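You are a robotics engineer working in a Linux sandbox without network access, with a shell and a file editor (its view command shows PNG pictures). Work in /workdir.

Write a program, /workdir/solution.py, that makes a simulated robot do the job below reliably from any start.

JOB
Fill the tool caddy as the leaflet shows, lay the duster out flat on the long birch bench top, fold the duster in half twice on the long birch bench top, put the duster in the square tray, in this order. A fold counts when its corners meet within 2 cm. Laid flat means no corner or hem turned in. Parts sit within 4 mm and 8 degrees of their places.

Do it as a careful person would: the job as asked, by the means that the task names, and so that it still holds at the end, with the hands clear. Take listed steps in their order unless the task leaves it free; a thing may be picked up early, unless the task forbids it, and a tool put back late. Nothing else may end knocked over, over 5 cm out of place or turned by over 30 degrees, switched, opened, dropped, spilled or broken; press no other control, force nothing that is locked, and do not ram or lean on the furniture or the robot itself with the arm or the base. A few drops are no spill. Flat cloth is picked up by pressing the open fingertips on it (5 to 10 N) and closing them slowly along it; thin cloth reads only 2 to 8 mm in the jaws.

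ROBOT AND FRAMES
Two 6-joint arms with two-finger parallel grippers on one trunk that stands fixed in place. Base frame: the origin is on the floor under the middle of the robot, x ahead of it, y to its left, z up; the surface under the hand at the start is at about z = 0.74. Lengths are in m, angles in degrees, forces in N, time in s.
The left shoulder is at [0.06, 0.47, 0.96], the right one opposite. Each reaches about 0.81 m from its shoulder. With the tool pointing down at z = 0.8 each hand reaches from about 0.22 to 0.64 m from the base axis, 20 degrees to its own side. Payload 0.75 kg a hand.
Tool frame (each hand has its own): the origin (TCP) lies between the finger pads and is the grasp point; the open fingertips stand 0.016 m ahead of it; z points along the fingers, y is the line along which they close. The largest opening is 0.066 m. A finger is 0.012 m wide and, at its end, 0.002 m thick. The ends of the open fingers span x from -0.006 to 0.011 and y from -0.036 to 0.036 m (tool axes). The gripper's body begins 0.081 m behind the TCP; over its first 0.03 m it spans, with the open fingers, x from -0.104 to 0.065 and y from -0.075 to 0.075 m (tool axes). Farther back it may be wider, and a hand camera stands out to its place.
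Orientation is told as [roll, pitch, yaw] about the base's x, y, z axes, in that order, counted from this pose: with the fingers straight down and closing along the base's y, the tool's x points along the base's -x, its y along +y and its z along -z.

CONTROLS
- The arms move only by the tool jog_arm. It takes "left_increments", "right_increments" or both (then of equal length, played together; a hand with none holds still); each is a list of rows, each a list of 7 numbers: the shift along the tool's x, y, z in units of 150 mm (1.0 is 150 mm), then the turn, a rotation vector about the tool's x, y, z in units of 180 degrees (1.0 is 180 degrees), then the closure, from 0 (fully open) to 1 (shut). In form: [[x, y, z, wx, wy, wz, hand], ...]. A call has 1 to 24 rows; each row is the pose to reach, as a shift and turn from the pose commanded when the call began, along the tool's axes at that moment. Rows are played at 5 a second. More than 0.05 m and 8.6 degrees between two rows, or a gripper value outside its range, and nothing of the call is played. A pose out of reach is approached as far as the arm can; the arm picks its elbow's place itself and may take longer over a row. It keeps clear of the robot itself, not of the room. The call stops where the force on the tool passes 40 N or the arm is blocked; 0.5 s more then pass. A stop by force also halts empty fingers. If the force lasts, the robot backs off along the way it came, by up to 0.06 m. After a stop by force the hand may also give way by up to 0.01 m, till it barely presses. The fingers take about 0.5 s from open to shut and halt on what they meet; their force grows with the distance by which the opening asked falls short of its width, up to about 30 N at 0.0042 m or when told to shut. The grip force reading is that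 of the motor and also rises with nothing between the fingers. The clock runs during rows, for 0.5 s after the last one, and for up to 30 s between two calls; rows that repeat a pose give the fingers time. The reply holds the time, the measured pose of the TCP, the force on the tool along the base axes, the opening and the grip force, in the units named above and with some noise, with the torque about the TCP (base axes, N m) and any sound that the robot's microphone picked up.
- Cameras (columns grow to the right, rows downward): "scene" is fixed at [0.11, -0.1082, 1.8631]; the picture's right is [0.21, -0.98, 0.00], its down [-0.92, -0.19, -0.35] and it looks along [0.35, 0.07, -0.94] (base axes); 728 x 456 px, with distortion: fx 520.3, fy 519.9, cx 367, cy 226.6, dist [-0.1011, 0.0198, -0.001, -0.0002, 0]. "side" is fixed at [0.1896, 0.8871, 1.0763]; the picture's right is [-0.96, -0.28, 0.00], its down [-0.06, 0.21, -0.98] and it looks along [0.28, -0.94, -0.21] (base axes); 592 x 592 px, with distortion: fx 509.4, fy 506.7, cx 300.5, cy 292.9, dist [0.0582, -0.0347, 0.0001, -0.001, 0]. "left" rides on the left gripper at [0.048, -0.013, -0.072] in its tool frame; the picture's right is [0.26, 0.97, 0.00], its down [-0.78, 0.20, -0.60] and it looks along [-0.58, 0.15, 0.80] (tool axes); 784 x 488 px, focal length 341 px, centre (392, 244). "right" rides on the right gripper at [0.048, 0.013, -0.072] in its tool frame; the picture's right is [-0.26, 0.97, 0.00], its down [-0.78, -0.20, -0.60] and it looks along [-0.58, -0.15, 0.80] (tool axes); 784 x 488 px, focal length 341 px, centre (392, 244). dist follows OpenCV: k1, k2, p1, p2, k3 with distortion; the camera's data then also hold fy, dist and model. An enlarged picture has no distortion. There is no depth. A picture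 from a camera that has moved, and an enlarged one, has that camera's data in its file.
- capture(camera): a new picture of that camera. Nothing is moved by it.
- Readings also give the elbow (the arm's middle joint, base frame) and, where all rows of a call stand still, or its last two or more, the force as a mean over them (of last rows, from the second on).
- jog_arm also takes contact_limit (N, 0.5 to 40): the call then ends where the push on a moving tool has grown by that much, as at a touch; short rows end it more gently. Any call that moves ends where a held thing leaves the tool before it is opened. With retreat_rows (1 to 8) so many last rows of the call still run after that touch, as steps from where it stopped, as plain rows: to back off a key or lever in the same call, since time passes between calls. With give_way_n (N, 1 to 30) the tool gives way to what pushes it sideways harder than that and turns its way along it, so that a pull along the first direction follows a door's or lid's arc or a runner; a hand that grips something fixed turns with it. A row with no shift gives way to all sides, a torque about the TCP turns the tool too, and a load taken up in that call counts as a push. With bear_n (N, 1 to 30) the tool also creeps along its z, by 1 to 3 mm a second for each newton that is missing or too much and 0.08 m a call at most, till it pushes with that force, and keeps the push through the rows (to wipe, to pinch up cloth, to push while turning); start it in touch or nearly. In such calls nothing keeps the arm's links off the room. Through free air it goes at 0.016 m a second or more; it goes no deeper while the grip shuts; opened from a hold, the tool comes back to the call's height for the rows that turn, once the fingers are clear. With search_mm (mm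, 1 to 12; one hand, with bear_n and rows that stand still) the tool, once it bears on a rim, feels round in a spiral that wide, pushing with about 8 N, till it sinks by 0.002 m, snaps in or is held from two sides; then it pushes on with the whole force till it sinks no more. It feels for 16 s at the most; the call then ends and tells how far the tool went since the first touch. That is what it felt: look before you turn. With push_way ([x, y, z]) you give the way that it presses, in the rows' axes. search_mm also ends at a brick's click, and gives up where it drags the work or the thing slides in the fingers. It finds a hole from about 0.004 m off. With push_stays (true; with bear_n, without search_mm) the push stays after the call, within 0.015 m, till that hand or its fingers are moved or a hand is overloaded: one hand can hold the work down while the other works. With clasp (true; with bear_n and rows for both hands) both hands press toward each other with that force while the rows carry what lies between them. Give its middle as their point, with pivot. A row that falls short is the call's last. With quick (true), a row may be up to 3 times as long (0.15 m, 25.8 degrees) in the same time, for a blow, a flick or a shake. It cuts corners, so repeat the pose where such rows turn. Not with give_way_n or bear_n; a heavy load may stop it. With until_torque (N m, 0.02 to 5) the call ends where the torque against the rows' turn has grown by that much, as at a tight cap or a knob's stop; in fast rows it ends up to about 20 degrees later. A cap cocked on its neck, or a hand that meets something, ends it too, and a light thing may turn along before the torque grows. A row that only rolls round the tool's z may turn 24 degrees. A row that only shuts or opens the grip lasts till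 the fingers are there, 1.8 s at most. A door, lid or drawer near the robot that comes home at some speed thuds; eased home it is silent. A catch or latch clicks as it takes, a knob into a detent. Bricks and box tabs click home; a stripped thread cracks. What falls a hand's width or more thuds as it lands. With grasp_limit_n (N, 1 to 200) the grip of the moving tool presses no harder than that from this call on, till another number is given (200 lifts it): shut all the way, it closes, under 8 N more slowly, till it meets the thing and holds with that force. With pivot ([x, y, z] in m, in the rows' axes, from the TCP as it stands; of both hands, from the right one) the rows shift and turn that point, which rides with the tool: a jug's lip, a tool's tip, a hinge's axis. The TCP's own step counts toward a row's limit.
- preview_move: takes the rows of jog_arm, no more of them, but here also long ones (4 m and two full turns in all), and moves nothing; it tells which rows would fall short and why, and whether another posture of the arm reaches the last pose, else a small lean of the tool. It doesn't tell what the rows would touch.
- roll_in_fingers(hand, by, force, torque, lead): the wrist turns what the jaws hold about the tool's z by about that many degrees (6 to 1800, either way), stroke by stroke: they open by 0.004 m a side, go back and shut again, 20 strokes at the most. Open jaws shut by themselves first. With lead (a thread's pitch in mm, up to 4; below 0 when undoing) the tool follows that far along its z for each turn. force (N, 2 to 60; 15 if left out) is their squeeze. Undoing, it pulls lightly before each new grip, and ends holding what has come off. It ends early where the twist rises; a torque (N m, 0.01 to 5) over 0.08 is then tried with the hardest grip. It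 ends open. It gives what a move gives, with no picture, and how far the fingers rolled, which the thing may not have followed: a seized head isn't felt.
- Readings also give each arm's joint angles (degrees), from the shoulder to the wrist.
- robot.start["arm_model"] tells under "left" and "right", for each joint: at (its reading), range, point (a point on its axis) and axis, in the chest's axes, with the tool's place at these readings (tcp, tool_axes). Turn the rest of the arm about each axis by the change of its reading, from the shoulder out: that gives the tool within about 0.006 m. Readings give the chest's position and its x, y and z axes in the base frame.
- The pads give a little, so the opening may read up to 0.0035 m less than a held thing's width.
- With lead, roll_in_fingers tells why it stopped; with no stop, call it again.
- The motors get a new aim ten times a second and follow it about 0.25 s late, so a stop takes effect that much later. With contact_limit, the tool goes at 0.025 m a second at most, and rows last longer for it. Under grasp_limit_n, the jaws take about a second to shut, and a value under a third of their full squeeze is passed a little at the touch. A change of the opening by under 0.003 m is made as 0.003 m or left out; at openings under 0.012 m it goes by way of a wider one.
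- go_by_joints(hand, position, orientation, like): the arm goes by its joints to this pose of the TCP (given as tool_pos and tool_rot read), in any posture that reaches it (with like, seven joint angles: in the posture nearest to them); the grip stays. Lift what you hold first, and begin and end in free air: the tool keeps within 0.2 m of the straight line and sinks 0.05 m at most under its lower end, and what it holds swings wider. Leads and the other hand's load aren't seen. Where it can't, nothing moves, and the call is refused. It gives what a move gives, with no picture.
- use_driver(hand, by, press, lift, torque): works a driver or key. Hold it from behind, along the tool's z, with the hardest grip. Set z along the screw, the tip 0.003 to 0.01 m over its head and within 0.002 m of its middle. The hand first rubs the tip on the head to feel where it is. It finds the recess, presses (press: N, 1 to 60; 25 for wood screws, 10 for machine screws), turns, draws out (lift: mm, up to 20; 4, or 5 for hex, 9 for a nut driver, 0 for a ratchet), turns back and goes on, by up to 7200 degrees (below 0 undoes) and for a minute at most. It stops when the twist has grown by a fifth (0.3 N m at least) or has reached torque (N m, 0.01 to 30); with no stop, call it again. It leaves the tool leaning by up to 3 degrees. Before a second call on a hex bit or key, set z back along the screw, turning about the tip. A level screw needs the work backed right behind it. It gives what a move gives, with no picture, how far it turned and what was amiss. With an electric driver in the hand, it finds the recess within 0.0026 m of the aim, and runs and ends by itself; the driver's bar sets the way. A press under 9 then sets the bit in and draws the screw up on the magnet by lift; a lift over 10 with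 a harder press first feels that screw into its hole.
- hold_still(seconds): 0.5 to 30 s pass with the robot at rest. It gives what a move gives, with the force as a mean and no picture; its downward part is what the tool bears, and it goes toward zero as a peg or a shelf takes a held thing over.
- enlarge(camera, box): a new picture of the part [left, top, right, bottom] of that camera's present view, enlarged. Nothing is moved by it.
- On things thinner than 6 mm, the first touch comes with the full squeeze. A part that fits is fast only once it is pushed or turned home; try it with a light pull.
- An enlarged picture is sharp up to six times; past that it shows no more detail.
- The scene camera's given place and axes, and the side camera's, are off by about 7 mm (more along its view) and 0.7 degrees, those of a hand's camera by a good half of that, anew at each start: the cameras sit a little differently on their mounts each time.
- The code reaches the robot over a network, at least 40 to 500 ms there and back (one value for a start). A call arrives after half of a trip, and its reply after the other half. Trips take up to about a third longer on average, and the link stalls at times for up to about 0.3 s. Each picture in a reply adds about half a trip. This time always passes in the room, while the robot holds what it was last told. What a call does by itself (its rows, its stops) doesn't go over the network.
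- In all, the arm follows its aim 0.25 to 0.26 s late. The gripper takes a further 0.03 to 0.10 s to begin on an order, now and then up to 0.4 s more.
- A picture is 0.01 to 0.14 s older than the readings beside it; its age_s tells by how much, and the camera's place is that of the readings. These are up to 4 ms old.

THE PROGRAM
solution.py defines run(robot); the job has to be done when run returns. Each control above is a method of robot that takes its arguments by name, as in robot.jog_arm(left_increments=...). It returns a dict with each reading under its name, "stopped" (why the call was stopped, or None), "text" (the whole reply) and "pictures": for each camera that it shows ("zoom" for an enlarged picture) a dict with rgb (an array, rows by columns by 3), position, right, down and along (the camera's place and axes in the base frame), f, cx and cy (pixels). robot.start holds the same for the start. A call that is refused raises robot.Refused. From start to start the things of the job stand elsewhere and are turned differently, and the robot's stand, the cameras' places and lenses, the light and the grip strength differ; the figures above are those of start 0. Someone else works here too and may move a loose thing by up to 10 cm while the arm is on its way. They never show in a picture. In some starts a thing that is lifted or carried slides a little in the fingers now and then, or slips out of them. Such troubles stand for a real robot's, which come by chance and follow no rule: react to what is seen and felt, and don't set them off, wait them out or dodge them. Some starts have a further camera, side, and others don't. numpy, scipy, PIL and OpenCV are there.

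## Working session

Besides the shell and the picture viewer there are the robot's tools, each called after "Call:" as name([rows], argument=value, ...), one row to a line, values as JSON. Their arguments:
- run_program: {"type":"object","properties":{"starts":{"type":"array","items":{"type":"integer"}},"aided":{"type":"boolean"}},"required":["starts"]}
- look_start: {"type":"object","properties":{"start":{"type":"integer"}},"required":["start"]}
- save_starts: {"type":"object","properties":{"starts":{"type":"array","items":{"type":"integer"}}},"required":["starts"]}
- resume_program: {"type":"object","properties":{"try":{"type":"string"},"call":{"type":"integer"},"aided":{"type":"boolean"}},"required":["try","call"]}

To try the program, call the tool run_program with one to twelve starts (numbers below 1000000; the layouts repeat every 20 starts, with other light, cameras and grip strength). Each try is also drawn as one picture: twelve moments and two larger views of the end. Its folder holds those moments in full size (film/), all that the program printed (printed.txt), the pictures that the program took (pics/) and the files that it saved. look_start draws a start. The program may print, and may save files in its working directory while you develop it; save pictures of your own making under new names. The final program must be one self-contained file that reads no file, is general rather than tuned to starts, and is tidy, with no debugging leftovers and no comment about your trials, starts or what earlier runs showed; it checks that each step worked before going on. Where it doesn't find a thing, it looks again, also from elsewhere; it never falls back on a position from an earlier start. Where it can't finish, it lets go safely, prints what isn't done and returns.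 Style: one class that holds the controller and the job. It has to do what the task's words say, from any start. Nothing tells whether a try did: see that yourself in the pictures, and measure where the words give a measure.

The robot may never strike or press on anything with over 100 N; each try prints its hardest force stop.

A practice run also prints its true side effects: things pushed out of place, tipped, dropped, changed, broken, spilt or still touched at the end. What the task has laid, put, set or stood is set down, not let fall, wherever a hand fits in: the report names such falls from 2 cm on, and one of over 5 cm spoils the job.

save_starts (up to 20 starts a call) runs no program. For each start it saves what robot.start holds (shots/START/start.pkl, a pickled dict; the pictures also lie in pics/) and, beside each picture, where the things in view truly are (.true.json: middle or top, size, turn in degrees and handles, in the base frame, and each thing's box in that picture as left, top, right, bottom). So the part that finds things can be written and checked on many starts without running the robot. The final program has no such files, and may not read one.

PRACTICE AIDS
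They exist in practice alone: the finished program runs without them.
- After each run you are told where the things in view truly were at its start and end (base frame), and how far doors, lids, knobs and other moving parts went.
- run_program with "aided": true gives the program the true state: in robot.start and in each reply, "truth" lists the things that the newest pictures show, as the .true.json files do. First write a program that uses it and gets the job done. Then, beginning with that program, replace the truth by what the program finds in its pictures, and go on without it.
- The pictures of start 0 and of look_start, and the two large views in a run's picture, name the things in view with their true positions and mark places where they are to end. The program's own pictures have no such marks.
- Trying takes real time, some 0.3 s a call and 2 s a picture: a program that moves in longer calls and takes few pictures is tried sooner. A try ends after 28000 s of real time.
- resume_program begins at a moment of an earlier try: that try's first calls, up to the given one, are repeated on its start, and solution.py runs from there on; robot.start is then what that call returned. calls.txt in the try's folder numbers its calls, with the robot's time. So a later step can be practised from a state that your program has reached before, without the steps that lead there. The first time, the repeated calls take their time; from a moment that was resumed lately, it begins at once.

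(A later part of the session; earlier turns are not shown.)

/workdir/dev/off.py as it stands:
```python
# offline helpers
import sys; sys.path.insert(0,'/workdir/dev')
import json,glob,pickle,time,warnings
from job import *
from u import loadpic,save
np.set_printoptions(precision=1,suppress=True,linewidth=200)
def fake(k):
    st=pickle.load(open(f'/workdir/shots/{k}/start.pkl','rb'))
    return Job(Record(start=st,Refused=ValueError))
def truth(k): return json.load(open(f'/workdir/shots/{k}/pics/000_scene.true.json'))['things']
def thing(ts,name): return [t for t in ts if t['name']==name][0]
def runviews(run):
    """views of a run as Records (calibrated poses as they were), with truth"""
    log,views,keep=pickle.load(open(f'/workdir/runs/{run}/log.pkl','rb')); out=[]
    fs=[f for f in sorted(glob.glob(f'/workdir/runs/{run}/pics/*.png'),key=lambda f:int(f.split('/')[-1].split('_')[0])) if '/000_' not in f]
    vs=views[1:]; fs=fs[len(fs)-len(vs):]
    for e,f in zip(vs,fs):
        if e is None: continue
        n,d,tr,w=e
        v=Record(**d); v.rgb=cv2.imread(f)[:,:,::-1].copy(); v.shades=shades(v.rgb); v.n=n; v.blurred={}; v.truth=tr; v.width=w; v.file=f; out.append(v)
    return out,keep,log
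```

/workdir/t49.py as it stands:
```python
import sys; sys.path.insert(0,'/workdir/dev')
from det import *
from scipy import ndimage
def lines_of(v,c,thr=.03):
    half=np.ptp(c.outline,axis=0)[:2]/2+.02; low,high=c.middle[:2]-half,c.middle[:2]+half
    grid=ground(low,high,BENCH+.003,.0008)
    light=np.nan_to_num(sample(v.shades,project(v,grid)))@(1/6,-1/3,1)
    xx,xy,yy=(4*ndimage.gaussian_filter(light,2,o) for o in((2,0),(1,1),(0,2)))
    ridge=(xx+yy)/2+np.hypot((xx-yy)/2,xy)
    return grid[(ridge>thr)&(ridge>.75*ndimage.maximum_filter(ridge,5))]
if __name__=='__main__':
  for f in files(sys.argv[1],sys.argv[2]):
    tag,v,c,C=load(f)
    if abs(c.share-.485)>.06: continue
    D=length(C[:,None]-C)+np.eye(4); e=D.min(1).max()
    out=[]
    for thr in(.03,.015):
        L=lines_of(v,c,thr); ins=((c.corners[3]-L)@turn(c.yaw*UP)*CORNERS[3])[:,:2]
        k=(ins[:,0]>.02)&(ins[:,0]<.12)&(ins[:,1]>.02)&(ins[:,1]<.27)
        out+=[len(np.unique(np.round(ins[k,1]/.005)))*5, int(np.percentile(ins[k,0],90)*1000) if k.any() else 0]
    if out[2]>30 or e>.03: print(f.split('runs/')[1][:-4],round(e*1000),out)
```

```bash
cd /workdir; sed -n 70,128p parts/50_cloth_moves.py; cat parts/60_flatten.py
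```

```text
            near = length(points - points[points.sum(1).argmax()]) < 0.05
            corners.append(at_height(axes @ (points[near].max(0) * signs), BENCH))
            outward = cloth.outline @ turn(np.clip(cloth.yaw, -0.2, 0.2) * UP) @ signs
            ends.append(at_height(cloth.outline[outward > outward.max() - 0.002].mean(0), BENCH))
        cloth.corners, cloth.ends = np.array(corners), np.array(ends)
        cloth.gaps = length((cloth.outline - cloth.corners[:, None])[..., :2]).min(1)
        cloth.sides = length(np.roll(cloth.corners, -1, 0) - cloth.corners)

    def fingertip(self, hand):
        return carry(self.pose(hand), FINGERTIP * UP)

    def outward(self, hand, point):
        return heading(point - self.links[hand].shoulder)

    def plan_pinch(self, hand, grip, along, other=None, either_way=False):
        """A pinch of a pleat with about the heading `along`, clear of all else; None if there is no room."""
        outward, point = self.outward(hand, grip.point), at_height(grip.point, BENCH)
        options = [(abs(lean) + 0.03 * swerve ** 2 + 12 * (1 - np.cos(along + (swerve + flip) * DEGREE - outward))
                    + (0 if either_way else flip / 4), along + (swerve + flip) * DEGREE, lean * DEGREE, swerve * DEGREE)
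                   for swerve, flip, lean in product(range(-grip.leeway, grip.leeway + 1, 15),
                                                     (0,) if other else (0, 180), range(-35, 36, 7))]
        points = self.gripper(grip.width)
        for _, yaw, lean, swerve in sorted(options):
            axes = pointing(yaw, lean)
            axes = turn(np.cross(UP, axes[:, 1]) * (axes[:, 1] @ grip.dip)) @ axes
            pose = frame(point - FINGERTIP * axes[:, 2], axes)
            if self.slack(hand, pose, shifted(pose, 0.05 * UP)) > 0.03:
                outside = carry(pose, points)
                if self.clearance(outside, berth=grip.berth) > 0.002 and (
                        other is None or length(outside[:, None] - other.outside).min() > 0.04):
                    return Record(hand=hand, point=point, pose=pose, outside=outside, width=grip.width,
                                  trust=grip.trust, along=along, yaw=outward + wrapped(yaw - outward),
                                  sweep=at_height(axes[:, 1], 0) * (axes[:, 1] @ grip.still) * grip.width / 2,
                                  swerve=swerve, tilt=np.zeros(3))
        return None

    def plan_pair(self, left, right, insets=(0.0,)):
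        """Pinches for both hands with their pleats in line, moved inward by the first insets that give room."""
        along, plans = unit(right.point - left.point), [None]
        for hand, grip in zip(HANDS, (left, right)):
            options = (self.plan_pinch(hand, grip._replace(point=grip.point - SIDE[hand] * inset * along),
                                       heading(along), plans[-1]) for inset in insets)
            plans.append(next(filter(None, options), None))
            if plans[-1] is None:
                return None
        return plans[1:]

    def tip_grip(self, tip):
        """A deep grip just inside a tip."""
        depth = min(0.0125 / np.sin(tip.angle * DEGREE / 2 + 0.01), 0.024) + 0.005 * min(self.misses, 2)
        return Grip(tip.point + depth * tip.inward, 0.036, 75, tip.trust, berth=0.012)

    def hem_grip(self, cloth, corner, toward, trust=0.0, inset=0.016):
        """A shallow grip of the hem that runs from a corner toward a point."""
        along = unit(at_height(toward - corner, 0))
        inward = unit(np.cross(UP, along) * (np.cross(UP, along) @ (cloth.middle - corner)))
        point = cloth.outline[length(cloth.outline - corner - inset * along + 0.006 * inward).argmin()]
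        return Grip(point + (0.004 + 0.004 * min(self.misses, 2)) * inward, 0.028, 30, trust, -2 * DEGREE * inward)


    # ---- Laying the duster flat ----

    def crookedness(self, cloth, left, right):
        """How far the nearer part of the outline strays from the line between two tips."""
        across = np.cross(UP, unit(right.point - left.point))
        offsets = np.roll((cloth.outline - left.point) @ across, -left.index)
        arcs = np.split(offsets, [(right.index - left.index) % len(offsets)])
        return min(np.abs(arc).max() for arc in arcs)

    def recall_tips(self, cloth):
        """A tip that was just held is as likely a corner as before; the one that trailed last is one."""
        for tip in cloth.tips:
            away = min((length(tip.point - grip.point) for grip in self.released), default=1.0)
            tip.fresh = away > 0.06
        for grip in self.released:
            near = [tip for tip in cloth.tips if length(tip.point - grip.point) < 0.06]
            if near:
                tip = min(near, key=lambda tip: tip.angle)
                tip.trust = max(grip.trust * (1.0 if tip.angle < 105 else 0.5), tip.trust * (cloth.share > 0.8))
        if self.released and cloth.tips:
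            first, last = self.released[0].point, self.released[-1].point
            along = unit(last - first)
            tail = max(cloth.tips, key=lambda tip: length(tip.point - first - along * (along @ (tip.point - first))))
            tail.trust = max(tail.trust, 0.75 * np.exp(-(max(0.0, tail.angle - 100) / 20) ** 2))

    def edge_grips(self, cloth):
        """Pairs of tips with a straight piece of hem between them, each with its merit."""
        for left, right in permutations(cloth.tips, 2):
            span = length(left.point - right.point)
            if 0.17 < span < 0.32 and (left.fresh or right.fresh):
                crooked = self.crookedness(cloth, left, right)
                merit = (0.4 + 1.1 * left.trust + 0.9 * right.trust + 8 * min(0.0, span - 0.27)
                         + 0.7 * (span > (0.255 if left.fresh and right.fresh else 0.284))
                         - min(max(0.0, crooked - 0.012) / 0.03, 1.0))
                yield Record(merit=merit, grips=[self.hem_grip(cloth, tip.point, other.point, tip.trust)
                                                 for tip, other in ((left, right), (right, left))])

    def kite_grips(self, cloth):
        """The head of a duster that was drawn out by a corner, and a point on its broader flank."""
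        for head in cloth.tips:
            rays = cloth.outline - head.point
            tail = rays[length(rays).argmax()]
            if length(tail) > 0.335 and head.angle < 100 and len(self.released) == 1:
                flanks = np.flatnonzero(np.abs(length(rays) - 0.27) < 0.005)
                widths = rays[flanks] @ np.cross(UP, unit(tail))
                flank = self.describe_tip(cloth, flanks[np.abs(widths).argmax()])
                head.trust, flank.trust = max(head.trust, min(0.9, (length(tail) - 0.33) / 0.07)), 0.0
                yield Record(merit=0.3 + 1.3 * head.trust + 12 * min(widths.max(), -widths.min(), 0.035),
                             grips=[self.tip_grip(head), self.tip_grip(flank)])

    def corner_grips(self, cloth, *pair):
        """Grips at both ends of the hem between two corners."""
        trusts = [max((tip.trust for tip in cloth.tips if length(tip.point - corner) < 0.03), default=0.0)
                  for corner in cloth.corners]
        return [self.hem_grip(cloth, cloth.corners[own], cloth.corners[other], trusts[own])
                for own, other in (pair, pair[::-1])]

    def open_further(self, cloth, daring):
        """Choose the most promising way to lay the duster out anew, and do it."""
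        self.recall_tips(cloth)
        ways = [Record(merit=tip.trust + 2 * length(tip.point - cloth.middle) - max(tip.angle, 70) / 200
                       + 0.4 * tip.fresh - 2 * max(0.0, cloth.share - 0.55), grips=[self.tip_grip(tip)],
                       along=heading(tip.inward)) for tip in cloth.tips]
        ways += [Record(merit=-2.0, grips=[Grip(point, 0.036, 90)], along=0.0)
                 for point in cloth.inside[self.chance.integers(len(cloth.inside), size=12)]]
        if cloth.share > 0.3:
            ways += self.edge_grips(cloth)
        if cloth.share > 0.36:
            ways += self.kite_grips(cloth)
        if self.fetched and cloth.share > 0.38 and 0.265 < cloth.sides[2] < 0.31 and cloth.gaps[2:].max() < 0.04:
            ways.append(Record(merit=1.9, grips=self.corner_grips(cloth, 3, 2)))
        near, self.fetched = cloth.share > 0.5 and self.plan_pair(*self.corner_grips(cloth, 0, 1), INSETS), False
        if near:
            ways.append(Record(merit=2.5 * cloth.share - 1.4, grips=self.corner_grips(cloth, 0, 1)))
            ways.append(Record(merit=10 * cloth.share - 6.8, grips=[]))
        for way in ways:
            way.merit += daring * self.chance.normal()
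        while ways:
            way = ways.pop(np.argmax([way.merit for way in ways]))
            if not way.grips:
                self.say('FETCH', round(way.merit, 1))
                span = self.take_near_hem(near)
                return self.fetch(span, self.grip_depths(cloth)) if span else self.let_go()
            if len(way.grips) == 1:
                if plan := self.plan_pinch("right", way.grips[0], way.along, either_way=True):
                    self.say('DRAG', round(way.merit, 1), round(plan.trust, 1))
                    return self.drag_out(plan)
            elif plans := self.plan_pair(*way.grips, INSETS):
                self.say('SPREAD', round(way.merit, 1), *[round(plan.trust, 1) for plan in plans])
                return self.spread(plans)
            elif near and length([grip.point for grip in way.grips] - cloth.ends[:1:-1]).max() < 0.04:
                ways.append(Record(merit=way.merit - (0.3 if cloth.share > 0.8 else 1.0), grips=[]))

    def strokes(self, cloth):
        """Strokes (name, pin, way) for the hems and corners that may be turned in, the likeliest first."""
        pairs = [(1, 2), (0, 3), (0, 0), (1, 1), (2, 2), (3, 3), (2, 1), (3, 0), (1, 0), (0, 1), (2, 3), (3, 2)]
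        for own, other in pairs:
            corner, side = cloth.corners[own], cloth.corners[own] - cloth.corners[other]
            if own == other and cloth.gaps[own] > 0.009:
                yield (own, other), *self.corner_stroke(cloth, own)
            elif own != other and length(side) < 0.286:
                outward, inward = unit(side), unit(cloth.middle - corner)
                aside = unit(inward - outward * (outward @ inward))
                yield (own, other), corner - 0.045 * outward + 0.018 * aside, outward

    def stroke_out(self, cloth):
        """Smooth a nearly flat duster for as long as that helps; gives it as it is seen then."""
        done, fruitless = [], 0
        while fruitless < 3 and cloth.share > 0.75 and cloth.sides.min() > 0.22 and cloth.sides.max() < 0.31:
            stroke = next((stroke for stroke in self.strokes(cloth) if stroke[0] not in done), None)
            if stroke is None:
                break
            done.append(stroke[0])
            if self.smooth(*stroke[1:]):
                self.say('SMOOTH', *stroke[0])
                before, cloth = cloth, self.see_cloth()
                gain = max((cloth.sides - before.sides).max(), (before.gaps - cloth.gaps).max())
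                fruitless = (fruitless + 1) * (gain < 0.004)
        return cloth

    def is_flat(self, cloth, leeway=0.0):
        return (cloth.share > 0.93 - 3 * leeway and cloth.sides.min() > 0.28 - leeway
                and cloth.gaps.max() < 0.014 + leeway)

    def flatten(self):
        """Lay the duster out and smooth it until it is flat; gives it as it is seen then."""
        best, stale = 0.0, 0
        for lays in range(MOST_LAYS):
            self.find_tray()
            cloth = self.see_cloth()
            self.mark(f'it{self.n}')
            short = self.origin[0] - cloth.corners[:2, 0].min()
            if cloth.share > 0.75 and short > 0.012:
                self.say('SLIDE', round(short * 1000))
                self.slide(cloth, np.array([short + 0.012, 0, 0]))
                cloth = self.see_cloth()
            cloth = self.stroke_out(cloth)
            if self.is_flat(cloth, np.clip(0.001 * (lays - 8), 0, 0.005) + self.leeway() / 2):
                return cloth
            if self.state["clock"] > LAST_LAY:
                break
            best, stale = max(best, cloth.share), (stale + 1) * (cloth.share < best + 0.02)
            self.open_further(cloth, min(0.05 + 0.05 * stale, 0.4))
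        raise RuntimeError("the duster did not come out flat")
```

```bash
cd /workdir; cat parts/10_motion.py; cat dev/stub_80.py; cat t12b.py; cat build.py
```

```text
class Job:
    """The arms' controller and the job. A step that cannot be done raises RuntimeError."""

    def __init__(self, robot):
        self.robot = robot
        self.state = robot.start
        self.links = {hand: self.measure_links(hand) for hand in HANDS}
        self.offsets = {hand: np.zeros(6) for hand in HANDS}
        self.lead = {hand: np.zeros(6) for hand in HANDS}
        self.closure = {hand: 0.0 for hand in HANDS}
        self.mounts = {camera: np.zeros(6) for camera in HANDS + ("scene",)}
        self.casts = {camera: np.zeros(3, np.float32) for camera in self.mounts}
        self.scene = None
        self.scene = self.view("scene", robot.start["pictures"]["scene"])
        self.sightings = []
        self.caddy = self.board = self.tray = self.origin = None
        self.parts, self.letdowns, self.undone = {}, [], list(STEPS)
        self.pleats, self.released, self.misses, self.fetched = {}, [], 0, False
        self.chance = np.random.default_rng(1)
        self.shapes = {name: mesh(profile) for name, profile in PARTS.items()}

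    # ---- Kinematics ----

    def measure_links(self, hand):
        model = self.robot.start["arm_model"][hand]
        shoulder, elbow, wrist = np.array(model["point"])[[1, 3, 5]]
        upper = elbow - shoulder
        outward = upper @ turn([0, 0, SIDE[hand] * model["at"][0] * DEGREE])[:, 0]
        return Record(shoulder=shoulder + self.state["chest position"], upper=length(upper),
                      crook=np.arctan2(outward, upper[2]) - model["at"][1] * DEGREE,
                      fore=length(wrist - elbow), hand=length(model["tcp"] - wrist))

    def forward(self, hand, joints):
        """The tool's pose at six joint angles."""
        links, side = self.links[hand], SIDE[hand]
        waist = turn([0, 0, side * joints[0]])
        fore = waist @ turn([0, joints[1] + joints[2] - np.pi / 2, 0])
        axes = (fore @ turn([side * joints[3], 0, 0]) @ turn([0, joints[4], 0])
                @ turn([side * joints[5], 0, 0]) @ FLANGE)
        upper = waist @ turn([0, joints[1] + links.crook, 0]) @ UP
        return frame(links.shoulder + links.upper * upper + links.fore * fore[:, 0]
                     + links.hand * axes[:, 2], axes)

    def inverse(self, hand, pose):
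        """The joint angles for a tool pose; out of reach, the arm is stretched toward it."""
        links, side = self.links[hand], SIDE[hand]
        wrist = pose[:3, 3] - links.hand * pose[:3, 2] - links.shoulder
        cosine = (wrist @ wrist - links.upper ** 2 - links.fore ** 2) / (2 * links.upper * links.fore)
        bend = np.arccos(np.clip(cosine, -1, 1))
        raised = np.arctan2(length(wrist[:2]), wrist[2]) - np.arctan2(
            links.fore * np.sin(bend), links.upper + links.fore * np.cos(bend))
        fore = turn([0, 0, heading(wrist)]) @ turn([0, raised + bend - np.pi / 2, 0])
        rest = fore.T @ pose[:3, :3] @ FLANGE.T
        return np.array([side * heading(wrist), raised - links.crook, bend + links.crook,
                         side * np.arctan2(rest[1, 0], -rest[2, 0]),
                         np.arccos(np.clip(rest[0, 0], -1, 1)),
                         side * np.arctan2(rest[0, 1], rest[0, 2])])

    def slack(self, hand, *poses):
        """How far the joints stay from their limits at these poses; negative if out of reach."""
        joints = np.array([self.inverse(hand, pose) for pose in poses])
        return min((joints - JOINT_LOW).min(), (JOINT_HIGH - joints).min())

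    def read_joints(self, hand):
        angles = Rotation.from_euler("xyz", self.state[hand + "_tool_rot"], degrees=True)
        return self.inverse(hand, frame(self.state[hand + "_tool_pos"],
                                        angles.as_matrix() @ FINGERS_DOWN))

    def joints(self, hand):
        return self.read_joints(hand) + self.offsets[hand]

    def pose(self, hand):
        """Where the tool truly is, as far as the calibration tells."""
        return self.forward(hand, self.joints(hand))

    def opening(self, hand):
        return self.state[hand + "_gripper_width"]

    # ---- Motion ----

    def call(self, control, **arguments):
        reply = getattr(self.robot, control)(**arguments)
        if "left_tool_pos" in reply:
            self.state = reply
        return reply

    def play(self, courses, closures=None, **options):
        """Play rows of joint angles for one or both hands; tells why they were stopped, if so.

        Friction leaves each joint behind its command, so the command is kept ahead by that play.
        """
        courses = {hand: np.c_[course, np.broadcast_to((closures or self.closure)[hand], len(course))]
                   for hand, course in courses.items()}
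        while all(map(len, courses.values())):
            rows, aims = {}, {}
            for hand, course in self.subdivide(courses, 1 + options.get("quick", 0)).items():
                last, lead, wanted = self.joints(hand), self.lead[hand], self.lead[hand]
                start = self.forward(hand, last + lead - self.offsets[hand])
                rows[hand + "_increments"], courses[hand] = [], course[24:]
                for joints, grip in zip(course[:24, :6], course[:24, 6]):
                    wanted = np.clip(wanted + 3 * (joints - last), np.minimum(wanted, JOINT_PLAY[0]),
                                     np.maximum(wanted, JOINT_PLAY[1]))
                    lead = lead + np.clip(wanted - lead, -0.7 * DEGREE, 0.7 * DEGREE)
                    step = difference(start, self.forward(hand, joints + lead - self.offsets[hand]))
                    rows[hand + "_increments"].append(
                        np.r_[step[:3] / 0.15, step[3:] / np.pi, grip].tolist())
                    last, aims[hand] = joints, (joints + lead, float(grip))
            stopped = self.call("jog_arm", **rows, **options)["stopped"]
            for hand, (aim, grip) in aims.items():
                self.lead[hand] = np.clip(aim - self.joints(hand), *JOINT_PLAY) * (not stopped)
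                self.lead[hand][1:3] = self.strain(hand)
                self.closure[hand] = grip
            if stopped:
                return stopped
        return None

    def subdivide(self, courses, pace):
        """Put rows in between wherever a course would step farther than a row may."""
        courses = {hand: np.vstack([np.r_[self.joints(hand), course[0, 6]], course])
                   for hand, course in courses.items()}
        count = len(next(iter(courses.values())))
        pieces = [max(self.rows_needed(hand, np.linspace(*course[row:row + 2, :6], 3), 0.036 * pace, 6.4 * pace)
                      for hand, course in courses.items()) for row in range(count - 1)]
        times = [row + piece / many for row, many in enumerate(pieces) for piece in range(1, many + 1)]
        return {hand: np.array([np.interp(times, range(count), column) for column in course.T]).T
                for hand, course in courses.items()}

    def strain(self, hand):
        """How far the shoulder's and elbow's commands lead the joints, judged by the force."""
        links, joints = self.links[hand], self.joints(hand)
        waist = turn([0, 0, SIDE[hand] * joints[0]])
        elbow = links.shoulder + links.upper * waist @ turn([0, joints[1] + links.crook, 0]) @ UP
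        levers = carry(self.pose(hand), -links.hand * UP) - [links.shoulder, elbow]
        return -JOINT_GIVE * np.cross(levers, self.state[hand + "_wrist_force"]) @ waist[:, 1]

    def eased(self, hand, pose, pivot=0.0, margin=-0.04):
        """The pose, tilted outward about a point of the tool's axis until it is within reach."""
        point = carry(pose, pivot * UP)
        outward = unit(at_height(point - self.links[hand].shoulder, 0))
        best = (-np.inf, pose)
        for tilt in range(80):
            axes = turn(np.cross(outward, UP) * tilt * DEGREE) @ pose[:3, :3]
            tilted = frame(point - pivot * axes[:, 2], axes)
            slack = self.slack(hand, tilted)
            if slack > best[0]:
                best = (slack, tilted)
            if slack > margin:
                break
        if self.inverse(hand, best[1])[2] < JOINT_LOW[2] - 0.08:
            return self.eased(hand, shifted(pose, -0.01 * outward), pivot, margin)
        return best[1]

    def between(self, hand, start, end, fractions):
        """Joint rows along a straight line, turning the way that the wrist can follow."""
        change = self.inverse(hand, end) - self.inverse(hand, start)
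        spin = SIDE[hand] * (change[0] - change[5]) * UP
        tilt = turn_of(turn(-spin) @ end[:3, :3] @ start[:3, :3].T)
        margin = min(-0.04, self.slack(hand, start, end) - 0.01)
        poses = [frame(start[:3, 3] + part * (end[:3, 3] - start[:3, 3]),
                       turn(part * spin) @ turn(part * tilt) @ start[:3, :3]) for part in fractions]
        return [self.inverse(hand, self.eased(hand, pose, margin=margin)) for pose in poses]

    def rows_needed(self, hand, course, stride, degrees):
        poses = [self.forward(hand, joints) for joints in course]
        steps = np.array([difference(a, b) for a, b in zip(poses, poses[1:])])
        size = max(length(steps[:, :3]).max() / stride, length(steps[:, 3:]).max() / DEGREE / degrees)
        return max(1, int(np.ceil(size * len(steps) - 0.01)))

    def move(self, paths, stride=0.031, **options):
        """Take hands through their waypoints together, in straight lines."""
        paths = {hand: [self.pose(hand)] + list(np.reshape(path, (-1, 4, 4)))
                 for hand, path in paths.items()}
        courses = {hand: [] for hand in paths}
        legs, pace = len(next(iter(paths.values()))) - 1, 1 + options.get("quick", 0)
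        for leg in range(legs):
            ends = {hand: path[leg:leg + 2] for hand, path in paths.items()}
            count = max(self.rows_needed(hand, self.between(hand, *pair, np.linspace(0, 1, 7)),
                                         stride * pace, 5.5 * pace) for hand, pair in ends.items())
            fractions = np.arange(1, count + 1) / count
            if leg == 0 and count > 2:
                fractions = np.r_[0.35 / count, fractions]
            if leg == legs - 1 and count > 1:
                fractions = np.r_[fractions[:-1], 1 - 0.3 / count, 1, 1]
            for hand, pair in ends.items():
                courses[hand] += self.between(hand, *pair, fractions)
        return self.play(courses, **options)

    def settle(self, goals, tolerance=0.003, tries=3):
        """Correct small misses until the hands rest at their goals; tells the miss that is left."""
        for left in range(tries, -1, -1):
            misses = {hand: difference(goal, self.pose(hand)) for hand, goal in goals.items()}
            misses = {hand: np.hypot(length(miss[:3]), 0.05 * length(miss[3:]))
                      for hand, miss in misses.items()}
            off = {hand: goals[hand] for hand in goals if misses[hand] > tolerance}
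            if not off or not left:
                return max(misses.values())
            self.move(off)

    def trim(self, hand, spot, target, tolerance=0.001, tries=5):
        """Swing the wrist, which has the least play, until a spot of the tool is over a target."""
        for _ in range(tries):
            pose = self.pose(hand)
            miss = at_height(target - carry(pose, spot), 0)
            if length(miss) < tolerance:
                return
            wrist = carry(pose, -self.links[hand].hand * UP)
            lever = carry(pose, spot) - wrist
            swing = turn(0.7 * np.cross(UP, miss) / lever[2])
            self.move({hand: frame(wrist + swing @ (pose[:3, 3] - wrist), swing @ pose[:3, :3])})

    def creep(self, hand, spot, shift):
        """Shift a spot of the tool a little; sideways by swinging the wrist, which has least play."""
        pose = self.pose(hand)
        point = carry(pose, spot)
        lever = point - carry(pose, -self.links[hand].hand * UP)
        swing = turn(np.cross(UP, shift) / min(lever[2], -0.15))
        axes = swing @ pose[:3, :3]
        step = difference(pose, frame(point + shift - axes @ spot, axes))
        count = 1 + int(length(shift) / 0.003)
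        return self.call("jog_arm", **{hand + "_increments": [
            [*map(float, np.r_[step[:3] / 0.15, step[3:] / np.pi] * row / count), self.closure[hand]]
            for row in range(1, count + 1)]})["stopped"]

    def lower(self, hand, spot, target, tolerance, gate=0.0):
        """Lower a spot of the tool to a target in small steps; tells how far above it that ended.

        The spot is kept over the target, and passes the height `gate` only once it is well so.
        It ends early where the arm no longer follows, which means a light touch.
        """
        lag, waits = 0.0, 0
        miss = target - carry(self.pose(hand), spot)
        for _ in range(36):
            height, aside = -miss[2], at_height(miss, 0)
            if height < 0.0015 or lag > (0.004 if self.strain(hand)[0] > 1.6 * DEGREE else 0.012):
                break
            down = min(np.clip(0.5 * abs(height - gate), 0.003, 0.012), height + 0.001)
            if height < gate - 0.003:
                aside *= length(aside) > 0.002
            elif height < gate + 0.006 and length(aside) > tolerance and waits < 5:
                down, waits = 0.0005, waits + 1
            if self.creep(hand, spot, 0.7 * aside - down * UP):
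                break
            miss = target - carry(self.pose(hand), spot)
            lag = max(0.0, lag + down - (height + miss[2])) * (self.strain(hand)[0] > 0.4 * DEGREE)
        self.lead[hand][1:3] = self.strain(hand)
        return -miss[2]

    def set_opening(self, hands, width, rows=2, **options):
        for_all = np.full(rows, 1 - width / FULL_OPENING)
        return self.play({hand: [self.joints(hand)] * rows for hand in hands},
                         {hand: for_all for hand in hands}, **options)

    def route(self, hand, goal, height):
        """Waypoints up to a safe height, across and down."""
        here = self.pose(hand)
        return [self.eased(hand, shifted(pose, UP * max(0, height - pose[2, 3])))
                for pose in (here, goal)] + [goal]

    def travel(self, goals, height=0.93, tolerance=0.004, **options):
        """Bring hands to their goals over the top of everything on the bench."""
        stopped = self.move({hand: self.route(hand, goal, height) for hand, goal in goals.items()}, **options)
        if not stopped:
            self.settle(goals, tolerance)
        return stopped

    def park(self, *hands):
        """Take hands back over the robot's own stand, out of the scene camera's way."""
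        goals = {hand: self.forward(hand, PARKED) for hand in hands}
        goals = {hand: goal for hand, goal in goals.items()
                 if length(goal[:3, 3] - self.pose(hand)[:3, 3]) > 0.03}
        if goals and self.travel(goals, 0.97, 0.03, quick=len(self.undone) < len(STEPS)):
            self.travel(goals, 0.97, 0.03)
import sys,os; sys.path.insert(0,'/workdir/dev')
from exp import *
import job
class Late(Exception): pass
class X(Exp):
    folding=False; v=None
    def late(s): return time.time()-s.t0>3000
    def leeway(s): return .008*s.folding
    def find_tray(s):
        if s.late() and not s.folding: raise Late()
        return super().find_tray()
    def flatten(s):
        s.folding=False; c=super().flatten(); s.folding=True; return c
    def fold_across(s,cloth):
        v=s.variant()%2; return super().fold_across(cloth,*[(.047,0.),(.035,.025)][v])
def main(s):
    s.prepare(); s.fill_caddy(); s.mark('caddy')
    while True:
        try: s.do_duster(); s.say('DONE'); s.released=[Record(point=c,trust=0.) for c in s.see_cloth(s.tray[:3,3]).corners[:3]]
        except RuntimeError as e: s.say('TROUBLE',repr(e)); s.let_go(); return
        except Late: return
        s.dump()
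def run(robot): X(robot).go(main)
import sys; sys.path.insert(0,'/workdir/dev'); sys.path.insert(0,'/workdir')
from mock import *
from solution import X
import job
def out(n=1200): print('\n'.join(l[:150] for l in open('out.txt').read().split('\n') if not any(k in l for k in('MEET','] see','] held','MARK')))[-n:]); open('out.txt','w')
j=mock(X,'070_start100','it417'); j.open_further(j.see_cloth(),0); out()
j=mock(X,'071_start121','flat0'); c=j.see_cloth(); print(j.is_flat(c),j.far_hem_is_whole(c)); t=j.take_for_folding(c,.036); j.shown=j.pics[355]; j.lay_on_far_hem(*t); j.let_go(); out()
n=[k for k in sorted(j.pics) if k>360]; print(n)
for k in n:
    j.shown=j.pics[k]
    try: c=j.see_cloth()
    except Exception as e: continue
    if .45<c.share<.52 and j.is_strip(c,.004): break
out(300); j.fold_across(c); out()
for k in n[::-1]:
    j.shown=j.pics[k]
    try: c=j.see_cloth()
    except Exception as e: continue
    if .22<c.share<.3 and j.is_packet(c,.004) and length(j.overhang(c))>.05: break
print(j.advance(c,j.put_away,j.is_packet,j.is_stowed)); out(500)
j=mock(X,'070_start101','it382',444); job.MOST_LAYS=1
try: j.flatten()
except RuntimeError as e: print(e)
out()
j=mock(X,'071_start128','caddy'); import re
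j=mock(X,'076_start185','flat502' if 0 else 'caddy'); j.shown=j.pics[min(k for k in j.pics if k>=522)]; c=j.see_cloth(); print(j.band_depth(c), j.is_strip(c,0))
j.take_for_folding=lambda *a:(1,); j.lay_on_far_hem=lambda *a:True; j.arrange=lambda c,n:c; j.fold_away(c); out(600)
j=mock(X,'076_start184','caddy'); j.shown=j.pics[min(k for k in j.pics if k>=446)]; c=j.see_cloth(); j.lay_on_left_end=lambda *a:True; j.arrange=lambda c,n:c; j.pinch=lambda *a,**k:True; j.opening=lambda h:.002; j.lead_cloth=lambda *a:True; j.rub=lambda h,p,w:print('rub',h,(p[0][:3,3]-c.corners[0])*1000,(p[-1][:3,3]-p[0][:3,3])*2000); j.fold_across(c); out(600)
j=mock(X,'076_start189','caddy'); j.shown=j.pics[568]; c=j.see_cloth(); j.draw_near=lambda *a:c; j.lead_pair=lambda p,s:print(np.array(p)*1000); j.fingertip=lambda h:j.spot(-.01,0,.2); j.fetch(.26,None); out(300)
# build.py [final]: joins parts/*.py into dev/job.py (and, without the debug calls, into solution.py with "final")
import ast,glob,sys
src='\n'.join(open(f).read().rstrip('\n')+'\n' for f in sorted(glob.glob('/workdir/parts/*.py')))
src=src.replace('\n\n\n\n','\n\n\n')
compile(src,'job.py','exec')
open('/workdir/dev/job.py','w').write(src)
DEBUG={'say','check','side','pinched','tails','mark','meet','detail','under'}
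L=src.split('\n')
cuts=[n for n in ast.walk(ast.parse(src)) if isinstance(n,ast.Expr) and isinstance(n.value,ast.Call) and isinstance(n.value.func,ast.Attribute) and n.value.func.attr in DEBUG and getattr(n.value.func.value,'id','')=='self']
for n in sorted(cuts,key=lambda n:(-n.lineno,-n.col_offset)):
    assert n.lineno==n.end_lineno
    l=L[n.lineno-1]; a,b=l[:n.col_offset],l[n.end_col_offset:]; assert not b.strip(),l
    L[n.lineno-1]=a[:-2] if a.endswith('; ') else None
    assert a.endswith('; ') or not a.strip()
out='\n'.join(l for l in L if l is not None).replace('\n\n\n    # ----','\n\n    # ----')
compile(out,'final.py','exec'); open('/workdir/dev/final.py','w').write(out)
if 'final' in sys.argv: open('/workdir/solution.py','w').write(out)
print(len(src.splitlines()),'lines',len(out.splitlines()),'final;',sum(len(l)>120 for l in out.split('\n')),'over 120')
```

```bash
cd /workdir; sed -n '/def fill_caddy/,$p' parts/40_caddy.py; sed -n '/def follow_caddy/,/^$/p' parts/*.py; cat dev/exp.py | head -80; grep -v MEET runs/080_start59/printed.txt | grep -v '] held' | cut -c1-150 | tail -50
```

```text
    def fill_caddy(self):
        attempts = dict.fromkeys(PARTS, 0)
        while True:
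            self.survey()
            name = next((name for name in PARTS if not self.seated(name)), None)
            if name is None:
                return
            attempts[name] += 1
            if attempts[name] > 8:
                raise RuntimeError(f"the {name} " + ("did not go in" if name in self.parts else "was not found"))
            if name in self.parts:
                self.fit_part(name)
    def follow_caddy(self):
        """Look whether the caddy still stands where it did, and find it anew if not; tells if it had moved."""
        before, seated = self.caddy, list(filter(self.seated, PARTS))
        seen = self.fit_rings(self.look_down(before[:2, 3] - 0.12, before[:2, 3] + 0.12), doubt=(0.02, 0.02))
        if not seen or (seen.rings > 5).sum() < 3:
            seen = self.find_caddy()
        caddy, eye = seen.view.pose @ np.linalg.inv(seen.pose), seen.view.pose[:3, 3]
        sight = caddy[:3, 3] - eye
        caddy = frame(eye + sight * (CADDY_TOP - eye[2]) / sight[2], turn(heading(caddy[:, 0]) * UP))
        moved = max(length(self.hole(name, caddy) - self.hole(name, before)) for name in HOLES)
        self.say('caddy', round(moved * 1000, 1), seen.rings)
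        self.caddy = caddy if moved > 0.003 else before
        if moved > 0.003:
            self.parts.update({name: self.seat(name) for name in seated})
            self.find_board()
        return moved > 0.003

import sys,time,pickle,traceback
from job import *
import job
np.set_printoptions(precision=1,suppress=True,linewidth=200)
class Exp(Job):
    """experiment wrapper: logs calls, keeps truth"""
    shut=1; squeeze=25
    def __init__(s,robot,resume=None,closure=None):
        s.n=0; s.t0=time.time(); s.log=[]; s.truth={}; s.views=[]; s.note(robot.start)
        if resume is None:
            super().__init__(robot); s.sidepic=robot.start['pictures'].get('side'); return
        s.robot=robot; s.state=robot.start; s.restore(resume); s.sightings=[]; s.views=[None]
        if not hasattr(s,'sidepic'): s.sidepic=pickle.load(open(f"/workdir/shots/{resume.split('start')[1].split('/')[0]}/start.pkl",'rb'))['pictures']['side']
        s.fetched=False; s.pleats={}; s.released=getattr(s,'released',[]); s.misses=0; s.choose_ground()
        if 'left_tool_pos' not in s.state: s.call('hold_still',seconds=.5)
        for h in HANDS:
            s.lead[h]=np.zeros(6); s.lead[h][1:3]=s.strain(h); s.closure[h]=1. if s.opening(h)<.012 else 1-s.opening(h)/FULL_OPENING
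    def note(s,r):
        if r.get('truth'):
            s.all=r['truth']
            for t in r['truth']: s.truth[t['name']]=t
    def call(s,control,**kw):
        r=super().call(control,**kw); s.n+=1; s.note(r)
        s.log.append((control,kw,{k:v for k,v in r.items() if k not in('pictures','text')}))
        if r.get('stopped') and 'contact_limit' not in kw: s.say('STOP',r['stopped'])
        return r
    def view(s,camera,picture):
        v=super().view(camera,picture)
        s.views.append((s.n,{k:x for k,x in vars(v).items() if k not in('rgb','shades','blurred')},getattr(s,'all',None),s.state.get(camera+'_gripper_width'))); return v
    def say(s,*a):
        with open('out.txt','a') as f: print(f"[{s.n} {s.state['clock']:.0f}s {time.time()-s.t0:.0f}r]",*a,file=f)
    def keep(s):
        return {k:v for k,v in vars(s).items() if k not in('robot','state','log','views','n','t0','truth','all','sightings')}
    def mark(s,name):
        pickle.dump((s.n,s.keep()),open(name+'.pkl','wb')); s.say('MARK',name)
    def restore(s,path):
        n,d=pickle.load(open(path,'rb')); vars(s).update(d); s.n=n
    def dump(s): pickle.dump((s.log,s.views,s.keep()),open('log.pkl','wb'))
    def prep(s): s.prepare()
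    def go(s,f):
        try: f(s)
        except Exception as e: s.say(" < ".join(f"{f.name}:{f.lineno}" for f in traceback.extract_tb(e.__traceback__)[::-1][:7]),repr(e)); print('EXC',repr(e)[:150])
        s.dump()
    def prepare(s):
        super().prepare()
        c=np.array(s.truth['tool caddy']['centre']); s.tc=frame(at_height(c,CADDY_TOP))
        s.fix=s.caddy@np.linalg.inv(s.tc); s.choose_ground()
        s.say('cal',len(s.sightings),s.fix[:3,3]*1000,*[np.degrees(s.offsets[h]) for h in HANDS]); s.mark('cal')
    def check(s,tag,plan):
        ts=[t for t in s.all if any(k in t['name'] for k in('tube','dropper','punch'))]
        P=s.pose(plan.hand)@plan.held; mid=carry(P,s.shapes[plan.name].height/2*UP); t=min(ts,key=lambda t:length(np.array(t['centre'])-mid))
        hole=np.array(s.truth['tool caddy']['centre'])+turn(np.radians(s.truth['tool caddy']['yaw']+90)*UP)@[*HOLES[plan.name],0]; hole[2]=.759
        e=mid-plan.goal[:3,3]; tr=np.array(t['centre'])-hole
        s.say(tag,'foot',(P[:3,3]-plan.goal[:3,3])*1000,'est-true',(e-tr)*1000,'tilt',round(np.degrees(np.arccos(P[2,2])),1),t['tilt'],'yaw',t['yaw'],'F',s.state[plan.hand+'_wrist_force'])
    def survey(s):
        old=dict(s.parts); super().survey()
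        T=parts_of(s.all,s.fix); s.say('survey',*[f"{n[:3]}:"+('LOST' if n not in s.parts else 'IN' if s.seated(n) else ('lie' if s.parts[n][2,2]<.7 else '')+(f"{length(carry(s.parts[n],.034*UP)-carry(T[n],.034*UP))*1000:.0f}" if n in T else '?')) for n in PARTS],s.truth['tool caddy']['centre'],s.truth['tool caddy']['yaw'])
    def under(s,far,onward,aims): s.say('under2',(far+s.extent(s.see_cloth(),-onward,aims))*1000)
    def pinched(s,*ps):
      for p in ps:
        d=length(s.corners()-p.point); s.say('pinch',p.hand,'corner',d.argmin(),round(d.min()*1000),'lean',f'{np.degrees(np.arccos(-p.pose[2,2])):.0f}/{np.degrees(wrapped(p.yaw-p.along)):.0f}','w',round(s.opening(p.hand)*1000,1))
    def corners(s): return carry(s.fix,s.truth['duster']['own_corners'])
    def see_cloth(s,*a):
        c=super().see_cloth(*a); s.draw(c.view,'held' if s.pleats else 'see',c,a[0] if a and a[0] is not None else ()); return c
    def snap(s,tag=''):
        m=carry(s.fix,s.truth['duster']['centre']) if not s.pleats else at_height(s.fingertip(list(s.pleats)[0]),BENCH)+[.04,.06,0]; v=s.look_down(m[:2]-.22,m[:2]+.22); s.draw(v,tag,None,m)
    def draw(s,v,tag,c=None,mid=()):
        m=s.origin; lo,hi=m[:2]-(.04,.36),m[:2]+(.40,.03)
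        if len(mid): lo,hi=mid[:2]-(.22,.195),mid[:2]+(.22,.195)
        g=ground(lo,hi,BENCH+.003,.001)[::-1,::-1]
        t=np.ascontiguousarray(np.nan_to_num(sample(v.rgb.astype(np.float32),project(v,g))).astype(np.uint8))
        px=lambda p:(int((g[0,0,1]-p[1])*1000),int((g[0,0,0]-p[0])*1000))
        if c:
            for q in c.tips: cv2.line(t,px(q.point),px(q.point+.016*q.inward),(0,0,255),1); cv2.putText(t,f'{q.angle:.0f}/{q.trust*10:.0f}',px(q.point-.012*q.inward),0,.45,(0,0,255),1)
        msg=[tag,c and round(c.share,2)]
        if 'duster' in s.truth:
            d=s.truth['duster']
            for i,p in enumerate(s.corners()): cv2.circle(t,px(p),2,(255,0,0),-1); cv2.putText(t,str(i),px(p-[.004,.004,0]),0,.5,(255,0,0),1)
            msg+=['open',d['lies_open'],'top',d['top_z'],((s.corners()-m)*[1000,-1000,1000]).round().astype(int).tolist()]
        if c: msg+=['quad',((c.corners-m)[:,:2]*[1000,-1000]).round().astype(int).tolist(),'sides',(c.sides*1000).round().astype(int),'gaps',(c.gaps*1000).round().astype(int)]
```

```bash
cd /workdir; cat t55.py; cat dev/mock.py; cat edit1.py
```

```text
import sys; sys.path.insert(0,'/workdir/dev')
from t49 import *
rows=[]
for f in files(sys.argv[1],sys.argv[2] if len(sys.argv)>2 else 'across,away'):
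    tag,v,c,C=load(f)
    if abs(c.share-.25)>.045 or tag=='fold_away': continue
    e=length(C[:,None]-C).max()*1000; e2=length((C[:,None]-C)[...,:2]).max()*1000
    L=lines_of(v,c); A=turn(c.yaw*UP); ins=((c.corners[[3,0]]-L[:,None])@A*CORNERS[[3,0]])[...,:2]
    i=(ins.min(-1)*(ins.max(-1)<.04)).max(0,initial=0)*1000
    I=ins[:,0]; n=((I.min(1)>.03)&(I.max(1)<.11)).sum()
    T=((c.corners[3]-C)@A*CORNERS[3])[np.argsort(C[:,2]),:2]
    rows.append((tag,e,f"{f.split('runs/')[1].replace('_start',' ')[1:12]} {tag[:3]} e {e:.0f}/{e2:.0f} s {' '.join('%.0f'%x for x in c.sides*1000)} g {' '.join('%.0f'%x for x in c.gaps*1000)} in {i[0]:.0f} {i[1]:.0f} n {n} | "+' '.join('%.0f,%.0f'%tuple(x) for x in T*1000)))
for r in sorted(rows): print(r[2])
# a kinematic stand-in for the robot, to catch slips in the code; pictures come from a saved run
from off import *
import os
class Mock:
    Refused=type('Refused',(Exception,),{})
    def __init__(m,k,truth):
        m.start=pickle.load(open(f'/workdir/shots/{k}/start.pkl','rb')); m.start['truth']=truth; m.s={k:v for k,v in m.start.items() if k not in('pictures',)}; m.s['stopped']=None; m.n=0
    def jog_arm(m,**kw):
        s=m.s=dict(m.s); m.n+=1
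        for h in HANDS:
            rows=kw.get(h+'_increments')
            if rows is None: continue
            R=np.array(rows); assert 1<=len(R)<=24 and (R[:,6]>=0).all() and (R[:,6]<=1).all(); json.dumps(rows)
            D=np.diff(np.vstack([np.zeros(7),R]),axis=0); q=3 if kw.get('quick') else 1; assert length(D[:,:3]).max()*.15<.05*q and length(D[:,3:6]).max()*180<9.6*q,D
            P=frame(s[h+'_tool_pos'],Rotation.from_euler('xyz',s[h+'_tool_rot'],degrees=True).as_matrix()@FINGERS_DOWN)@nudge(R[-1,:6]*np.r_[[.15]*3,[np.pi]*3])
            s[h+'_tool_pos']=P[:3,3].tolist(); s[h+'_tool_rot']=Rotation.from_matrix(P[:3,:3]@FINGERS_DOWN).as_euler('xyz',degrees=True).tolist()
            s[h+'_gripper_width']=max(.0018,(1-R[-1,6])*FULL_OPENING); s[h+'_wrist_force']=[0,0,0]; s['clock']+=len(R)*.2
        return s
    def hold_still(m,**kw): return m.s
def mock(cls,run,mark,n=None):
    """the job at a mark, seeing always the picture of call n"""
    views,keep,log=runviews(run); n0,d=pickle.load(open(f'/workdir/runs/{run}/{mark}.pkl','rb')); os.makedirs('/tmp/mock',exist_ok=True); os.chdir('/tmp/mock'); open('out.txt','w')
    v=[v for v in views if v.n<=(n or n0)][-1]; j=cls(Mock(int(run.split('start')[1])%20,v.truth)); vars(j).update(d); j.look_down=lambda a,b:j.shown; j.shown=v; j.pics={v.n:v for v in views}
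    j.undone=STEPS[1:]; j.find_tray=j.choose_ground; j.mark=lambda n:None; j.lead={h:np.zeros(6) for h in HANDS}; return j
Mock.capture=lambda m,camera: dict(m.s,pictures=m.start['pictures'])
import re
def sub(f,old,new,count=1):
    s=open('parts/'+f).read(); assert s.count(old)>=1,(f,old); assert count!=1 or s.count(old)==1,(f,old,'many'); open('parts/'+f,'w').write(s.replace(old,new))
def method(f,name,new):
    s=open('parts/'+f).read(); m=re.search(r'    def '+name+r'\(.*?(?=\n    def |\n\n\ndef |\Z)',s,re.S); assert m,name
    tail='\n' if m.group(0).endswith('\n') else ''
    s=s[:m.start()]+(new.strip('\n')+tail if new else '')+s[m.end()+(0 if new else 1):]; open('parts/'+f,'w').write(s)
```

```bash
cd /workdir; ls runs/080_start59 | head -30; grep -v MEET runs/080_start59/out.txt | grep -v '] held' | cut -c1-230 | tail -32; sed -n '/def survey/,/^$/p;/def prepare/,/^$/p;/def seated/,/^$/p;/def find_tray/,/^$/p' parts/*.py; cat dev/t49.py t49.py 2>/dev/null | head -30
```

```text
caddy.pkl
cal.pkl
calls.txt
film
film.png
it222.pkl
it235.pkl
it250.pkl
it276.pkl
it297.pkl
it318.pkl
it339.pkl
it383.pkl
it402.pkl
it416.pkl
it436.pkl
it470.pkl
it485.pkl
it509.pkl
it537.pkl
it556.pkl
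it618.pkl
it645.pkl
it664.pkl
log.pkl
out.txt
pics
printed.txt
s222_see.png
s235_see.png
[632 1509s 2597r] hems [56.6 90.9] -9 0.243 True
[634 1512s 2603r] draw [53.4 19.1] [48.  -9.6]
[636 1514s 2610r] draw [87.  12.4] [ 26.6 -23.6]
[638 1517s 2618r] draw [105.5  -4.2] [ -7.1 -28.9]
[643 1529s 2648r] see 0.55 open 0.56 top 0.769 [[92, -13, 1], [15, 201, 1], [174, 284, 3], [174, -3, 5]] quad [[1, -7], [-12, 263], [177, 285], [181, -8]] sides [271 190 293 180] gaps [11  5  4 10]
[645 1529s 2651r] see 0.55 open 0.56 top 0.769 [[92, -13, 1], [15, 201, 1], [174, 284, 3], [174, -3, 5]] quad [[1, -7], [-12, 263], [177, 285], [181, -7]] sides [271 190 293 180] gaps [11  5  4  9]
[645 1529s 2651r] MARK it645
[645 1529s 2651r] SPREAD 2.5 0.7 1.0
[650 1550s 2670r] pinch left corner 3 23 lean 21/30 w 1.8
[650 1550s 2670r] pinch right corner 2 16 lean 2/0 w 1.8
[658 1567s 2704r] hems [55.9 45.6] 2 0.259 True
[664 1577s 2719r] see 0.94 open 0.95 top 0.755 [[249, -26, 14], [267, 239, 13], [-11, 292, 1], [-39, 9, 2]] quad [[-41, -2], [-12, 292], [274, 249], [249, -30]] sides [295 289 280 292] gaps [11  3 10  6]
[664 1577s 2719r] MARK it664
[664 1577s 2719r] SLIDE 41
[669 1595s 2742r] see 0.92 open 0.93 top 0.757 [[270, -37, 6], [309, 233, 13], [32, 287, 1], [0, 11, 2]] quad [[-1, -1], [30, 286], [317, 244], [283, -34]] sides [289 290 280 286] gaps [11  3 10 10]
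[672 1608s 2752r] SMOOTH 0 3
[674 1611s 2755r] see 0.91 open 0.93 top 0.757 [[270, -37, 6], [309, 233, 13], [32, 287, 1], [6, 5, 3]] quad [[3, -4], [30, 287], [317, 244], [283, -33]] sides [292 290 279 281] gaps [ 9  3 10 10]
[677 1624s 2781r] SMOOTH 0 0
[679 1627s 2787r] see 0.91 open 0.92 top 0.757 [[270, -37, 6], [309, 233, 13], [32, 287, 1], [7, 6, 3]] quad [[5, -2], [31, 287], [318, 244], [282, -34]] sides [290 290 279 279] gaps [ 8  2 10 10]
[683 1647s 2823r] SMOOTH 2 2
[686 1654s 2828r] see 0.91 open 0.92 top 0.757 [[270, -37, 7], [315, 234, 11], [32, 287, 1], [7, 6, 3]] quad [[5, -2], [31, 287], [319, 241], [282, -34]] sides [290 292 277 279] gaps [ 9  2  7 10]
[686 1654s 2828r] FETCH 2.4
[692 1680s 2854r] pinch left corner 3 10 lean 2/0 w 1.0
[692 1680s 2854r] pinch right corner 2 26 lean 2/0 w 1.4
[694 1683s 2861r] draw [78.6 91.5] [33.4  5.8]
[696 1685s 2866r] draw [102.   95.6] [ 25.  -15.2]
[698 1687s 2870r] draw [119.5  84.9] [  9.9 -33.5]
[700 1689s 2875r] draw [126.4  61.4] [  9.7 -39.6]
[706 1702s 2901r] see 0.54 open 0.34 top 1.026 [[18, 133, 16], [-110, 310, 33], [-199, 204, 286], [-82, 214, 39]] quad [[-361, 267], [-230, 363], [28, 156], [-67, 59]] sides [162 331 136 359] gaps [ 3 47 19 20]
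[706 1702s 2901r] SMOOTH 2 2
[709 1714s 2915r] SMOOTH 3 3
[720 1731s 2932r] TROUBLE RuntimeError('the duster was not found')
    def find_tray(self):
        self.park(*HANDS)
        for sight in self.sights((0.15, -0.85), (0.75, self.board[1, 3] - 0.15)):
            tray = self.find_rectangle(*sight, TRAY, BENCH + 0.02, np.arange(-45, 45, 1.5) * DEGREE)
            if tray is not None:
                self.tray = tray
            if self.tray is not None:  # The duster may hide a tray that was seen before.
                return self.choose_ground()
        raise RuntimeError("the tray was not found")

    def prepare(self):
        """Calibrate arms and cameras on the caddy, once more if it was moved meanwhile."""
        for left in (2, 1, 0):
            self.park(*HANDS)
            self.sightings = [self.find_caddy()]
            self.adjust()
            self.find_board()
            try:
                for hand in HANDS:
                    self.calibrate(hand)
                    self.park(hand)
            except RuntimeError:
                if not left:
                    raise
                continue
            if not self.follow_caddy():
                break
        self.find_board()
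        self.find_tray()

    def seated(self, name):
        return name in self.parts and length(self.parts[name][:3, 3] - self.seat(name)[:3, 3]) < 0.006

    def survey(self):
        """Find the parts round the board, looking farther and from elsewhere for lost ones."""
        self.park(*HANDS)
        self.follow_caddy()
        found, reach = {}, (0.19, 0.25)
        for view, *corners in self.sights(self.board[:2, 3] - reach, self.board[:2, 3] + reach, 0.07):
            poses = {name: self.find_part(view, name, *corners) for name in PARTS if name not in found}
            found.update({name: pose for name, pose in poses.items() if pose is not None})
            if len(found) == len(PARTS):
                break
        self.parts = found

import sys; sys.path.insert(0,'/workdir/dev')
from det import *
from scipy import ndimage
def lines_of(v,c,thr=.03):
    half=np.ptp(c.outline,axis=0)[:2]/2+.02; low,high=c.middle[:2]-half,c.middle[:2]+half
    grid=ground(low,high,BENCH+.003,.0008)
    light=np.nan_to_num(sample(v.shades,project(v,grid)))@(1/6,-1/3,1)
    xx,xy,yy=(4*ndimage.gaussian_filter(light,2,o) for o in((2,0),(1,1),(0,2)))
    ridge=(xx+yy)/2+np.hypot((xx-yy)/2,xy)
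    return grid[(ridge>thr)&(ridge>.75*ndimage.maximum_filter(ridge,5))]
if __name__=='__main__':
  for f in files(sys.argv[1],sys.argv[2]):
    tag,v,c,C=load(f)
    if abs(c.share-.485)>.06: continue
    D=length(C[:,None]-C)+np.eye(4); e=D.min(1).max()
    out=[]
    for thr in(.03,.015):
        L=lines_of(v,c,thr); ins=((c.corners[3]-L)@turn(c.yaw*UP)*CORNERS[3])[:,:2]
        k=(ins[:,0]>.02)&(ins[:,0]<.12)&(ins[:,1]>.02)&(ins[:,1]<.27)
        out+=[len(np.unique(np.round(ins[k,1]/.005)))*5, int(np.percentile(ins[k,0],90)*1000) if k.any() else 0]
    if out[2]>30 or e>.03: print(f.split('runs/')[1][:-4],round(e*1000),out)
```

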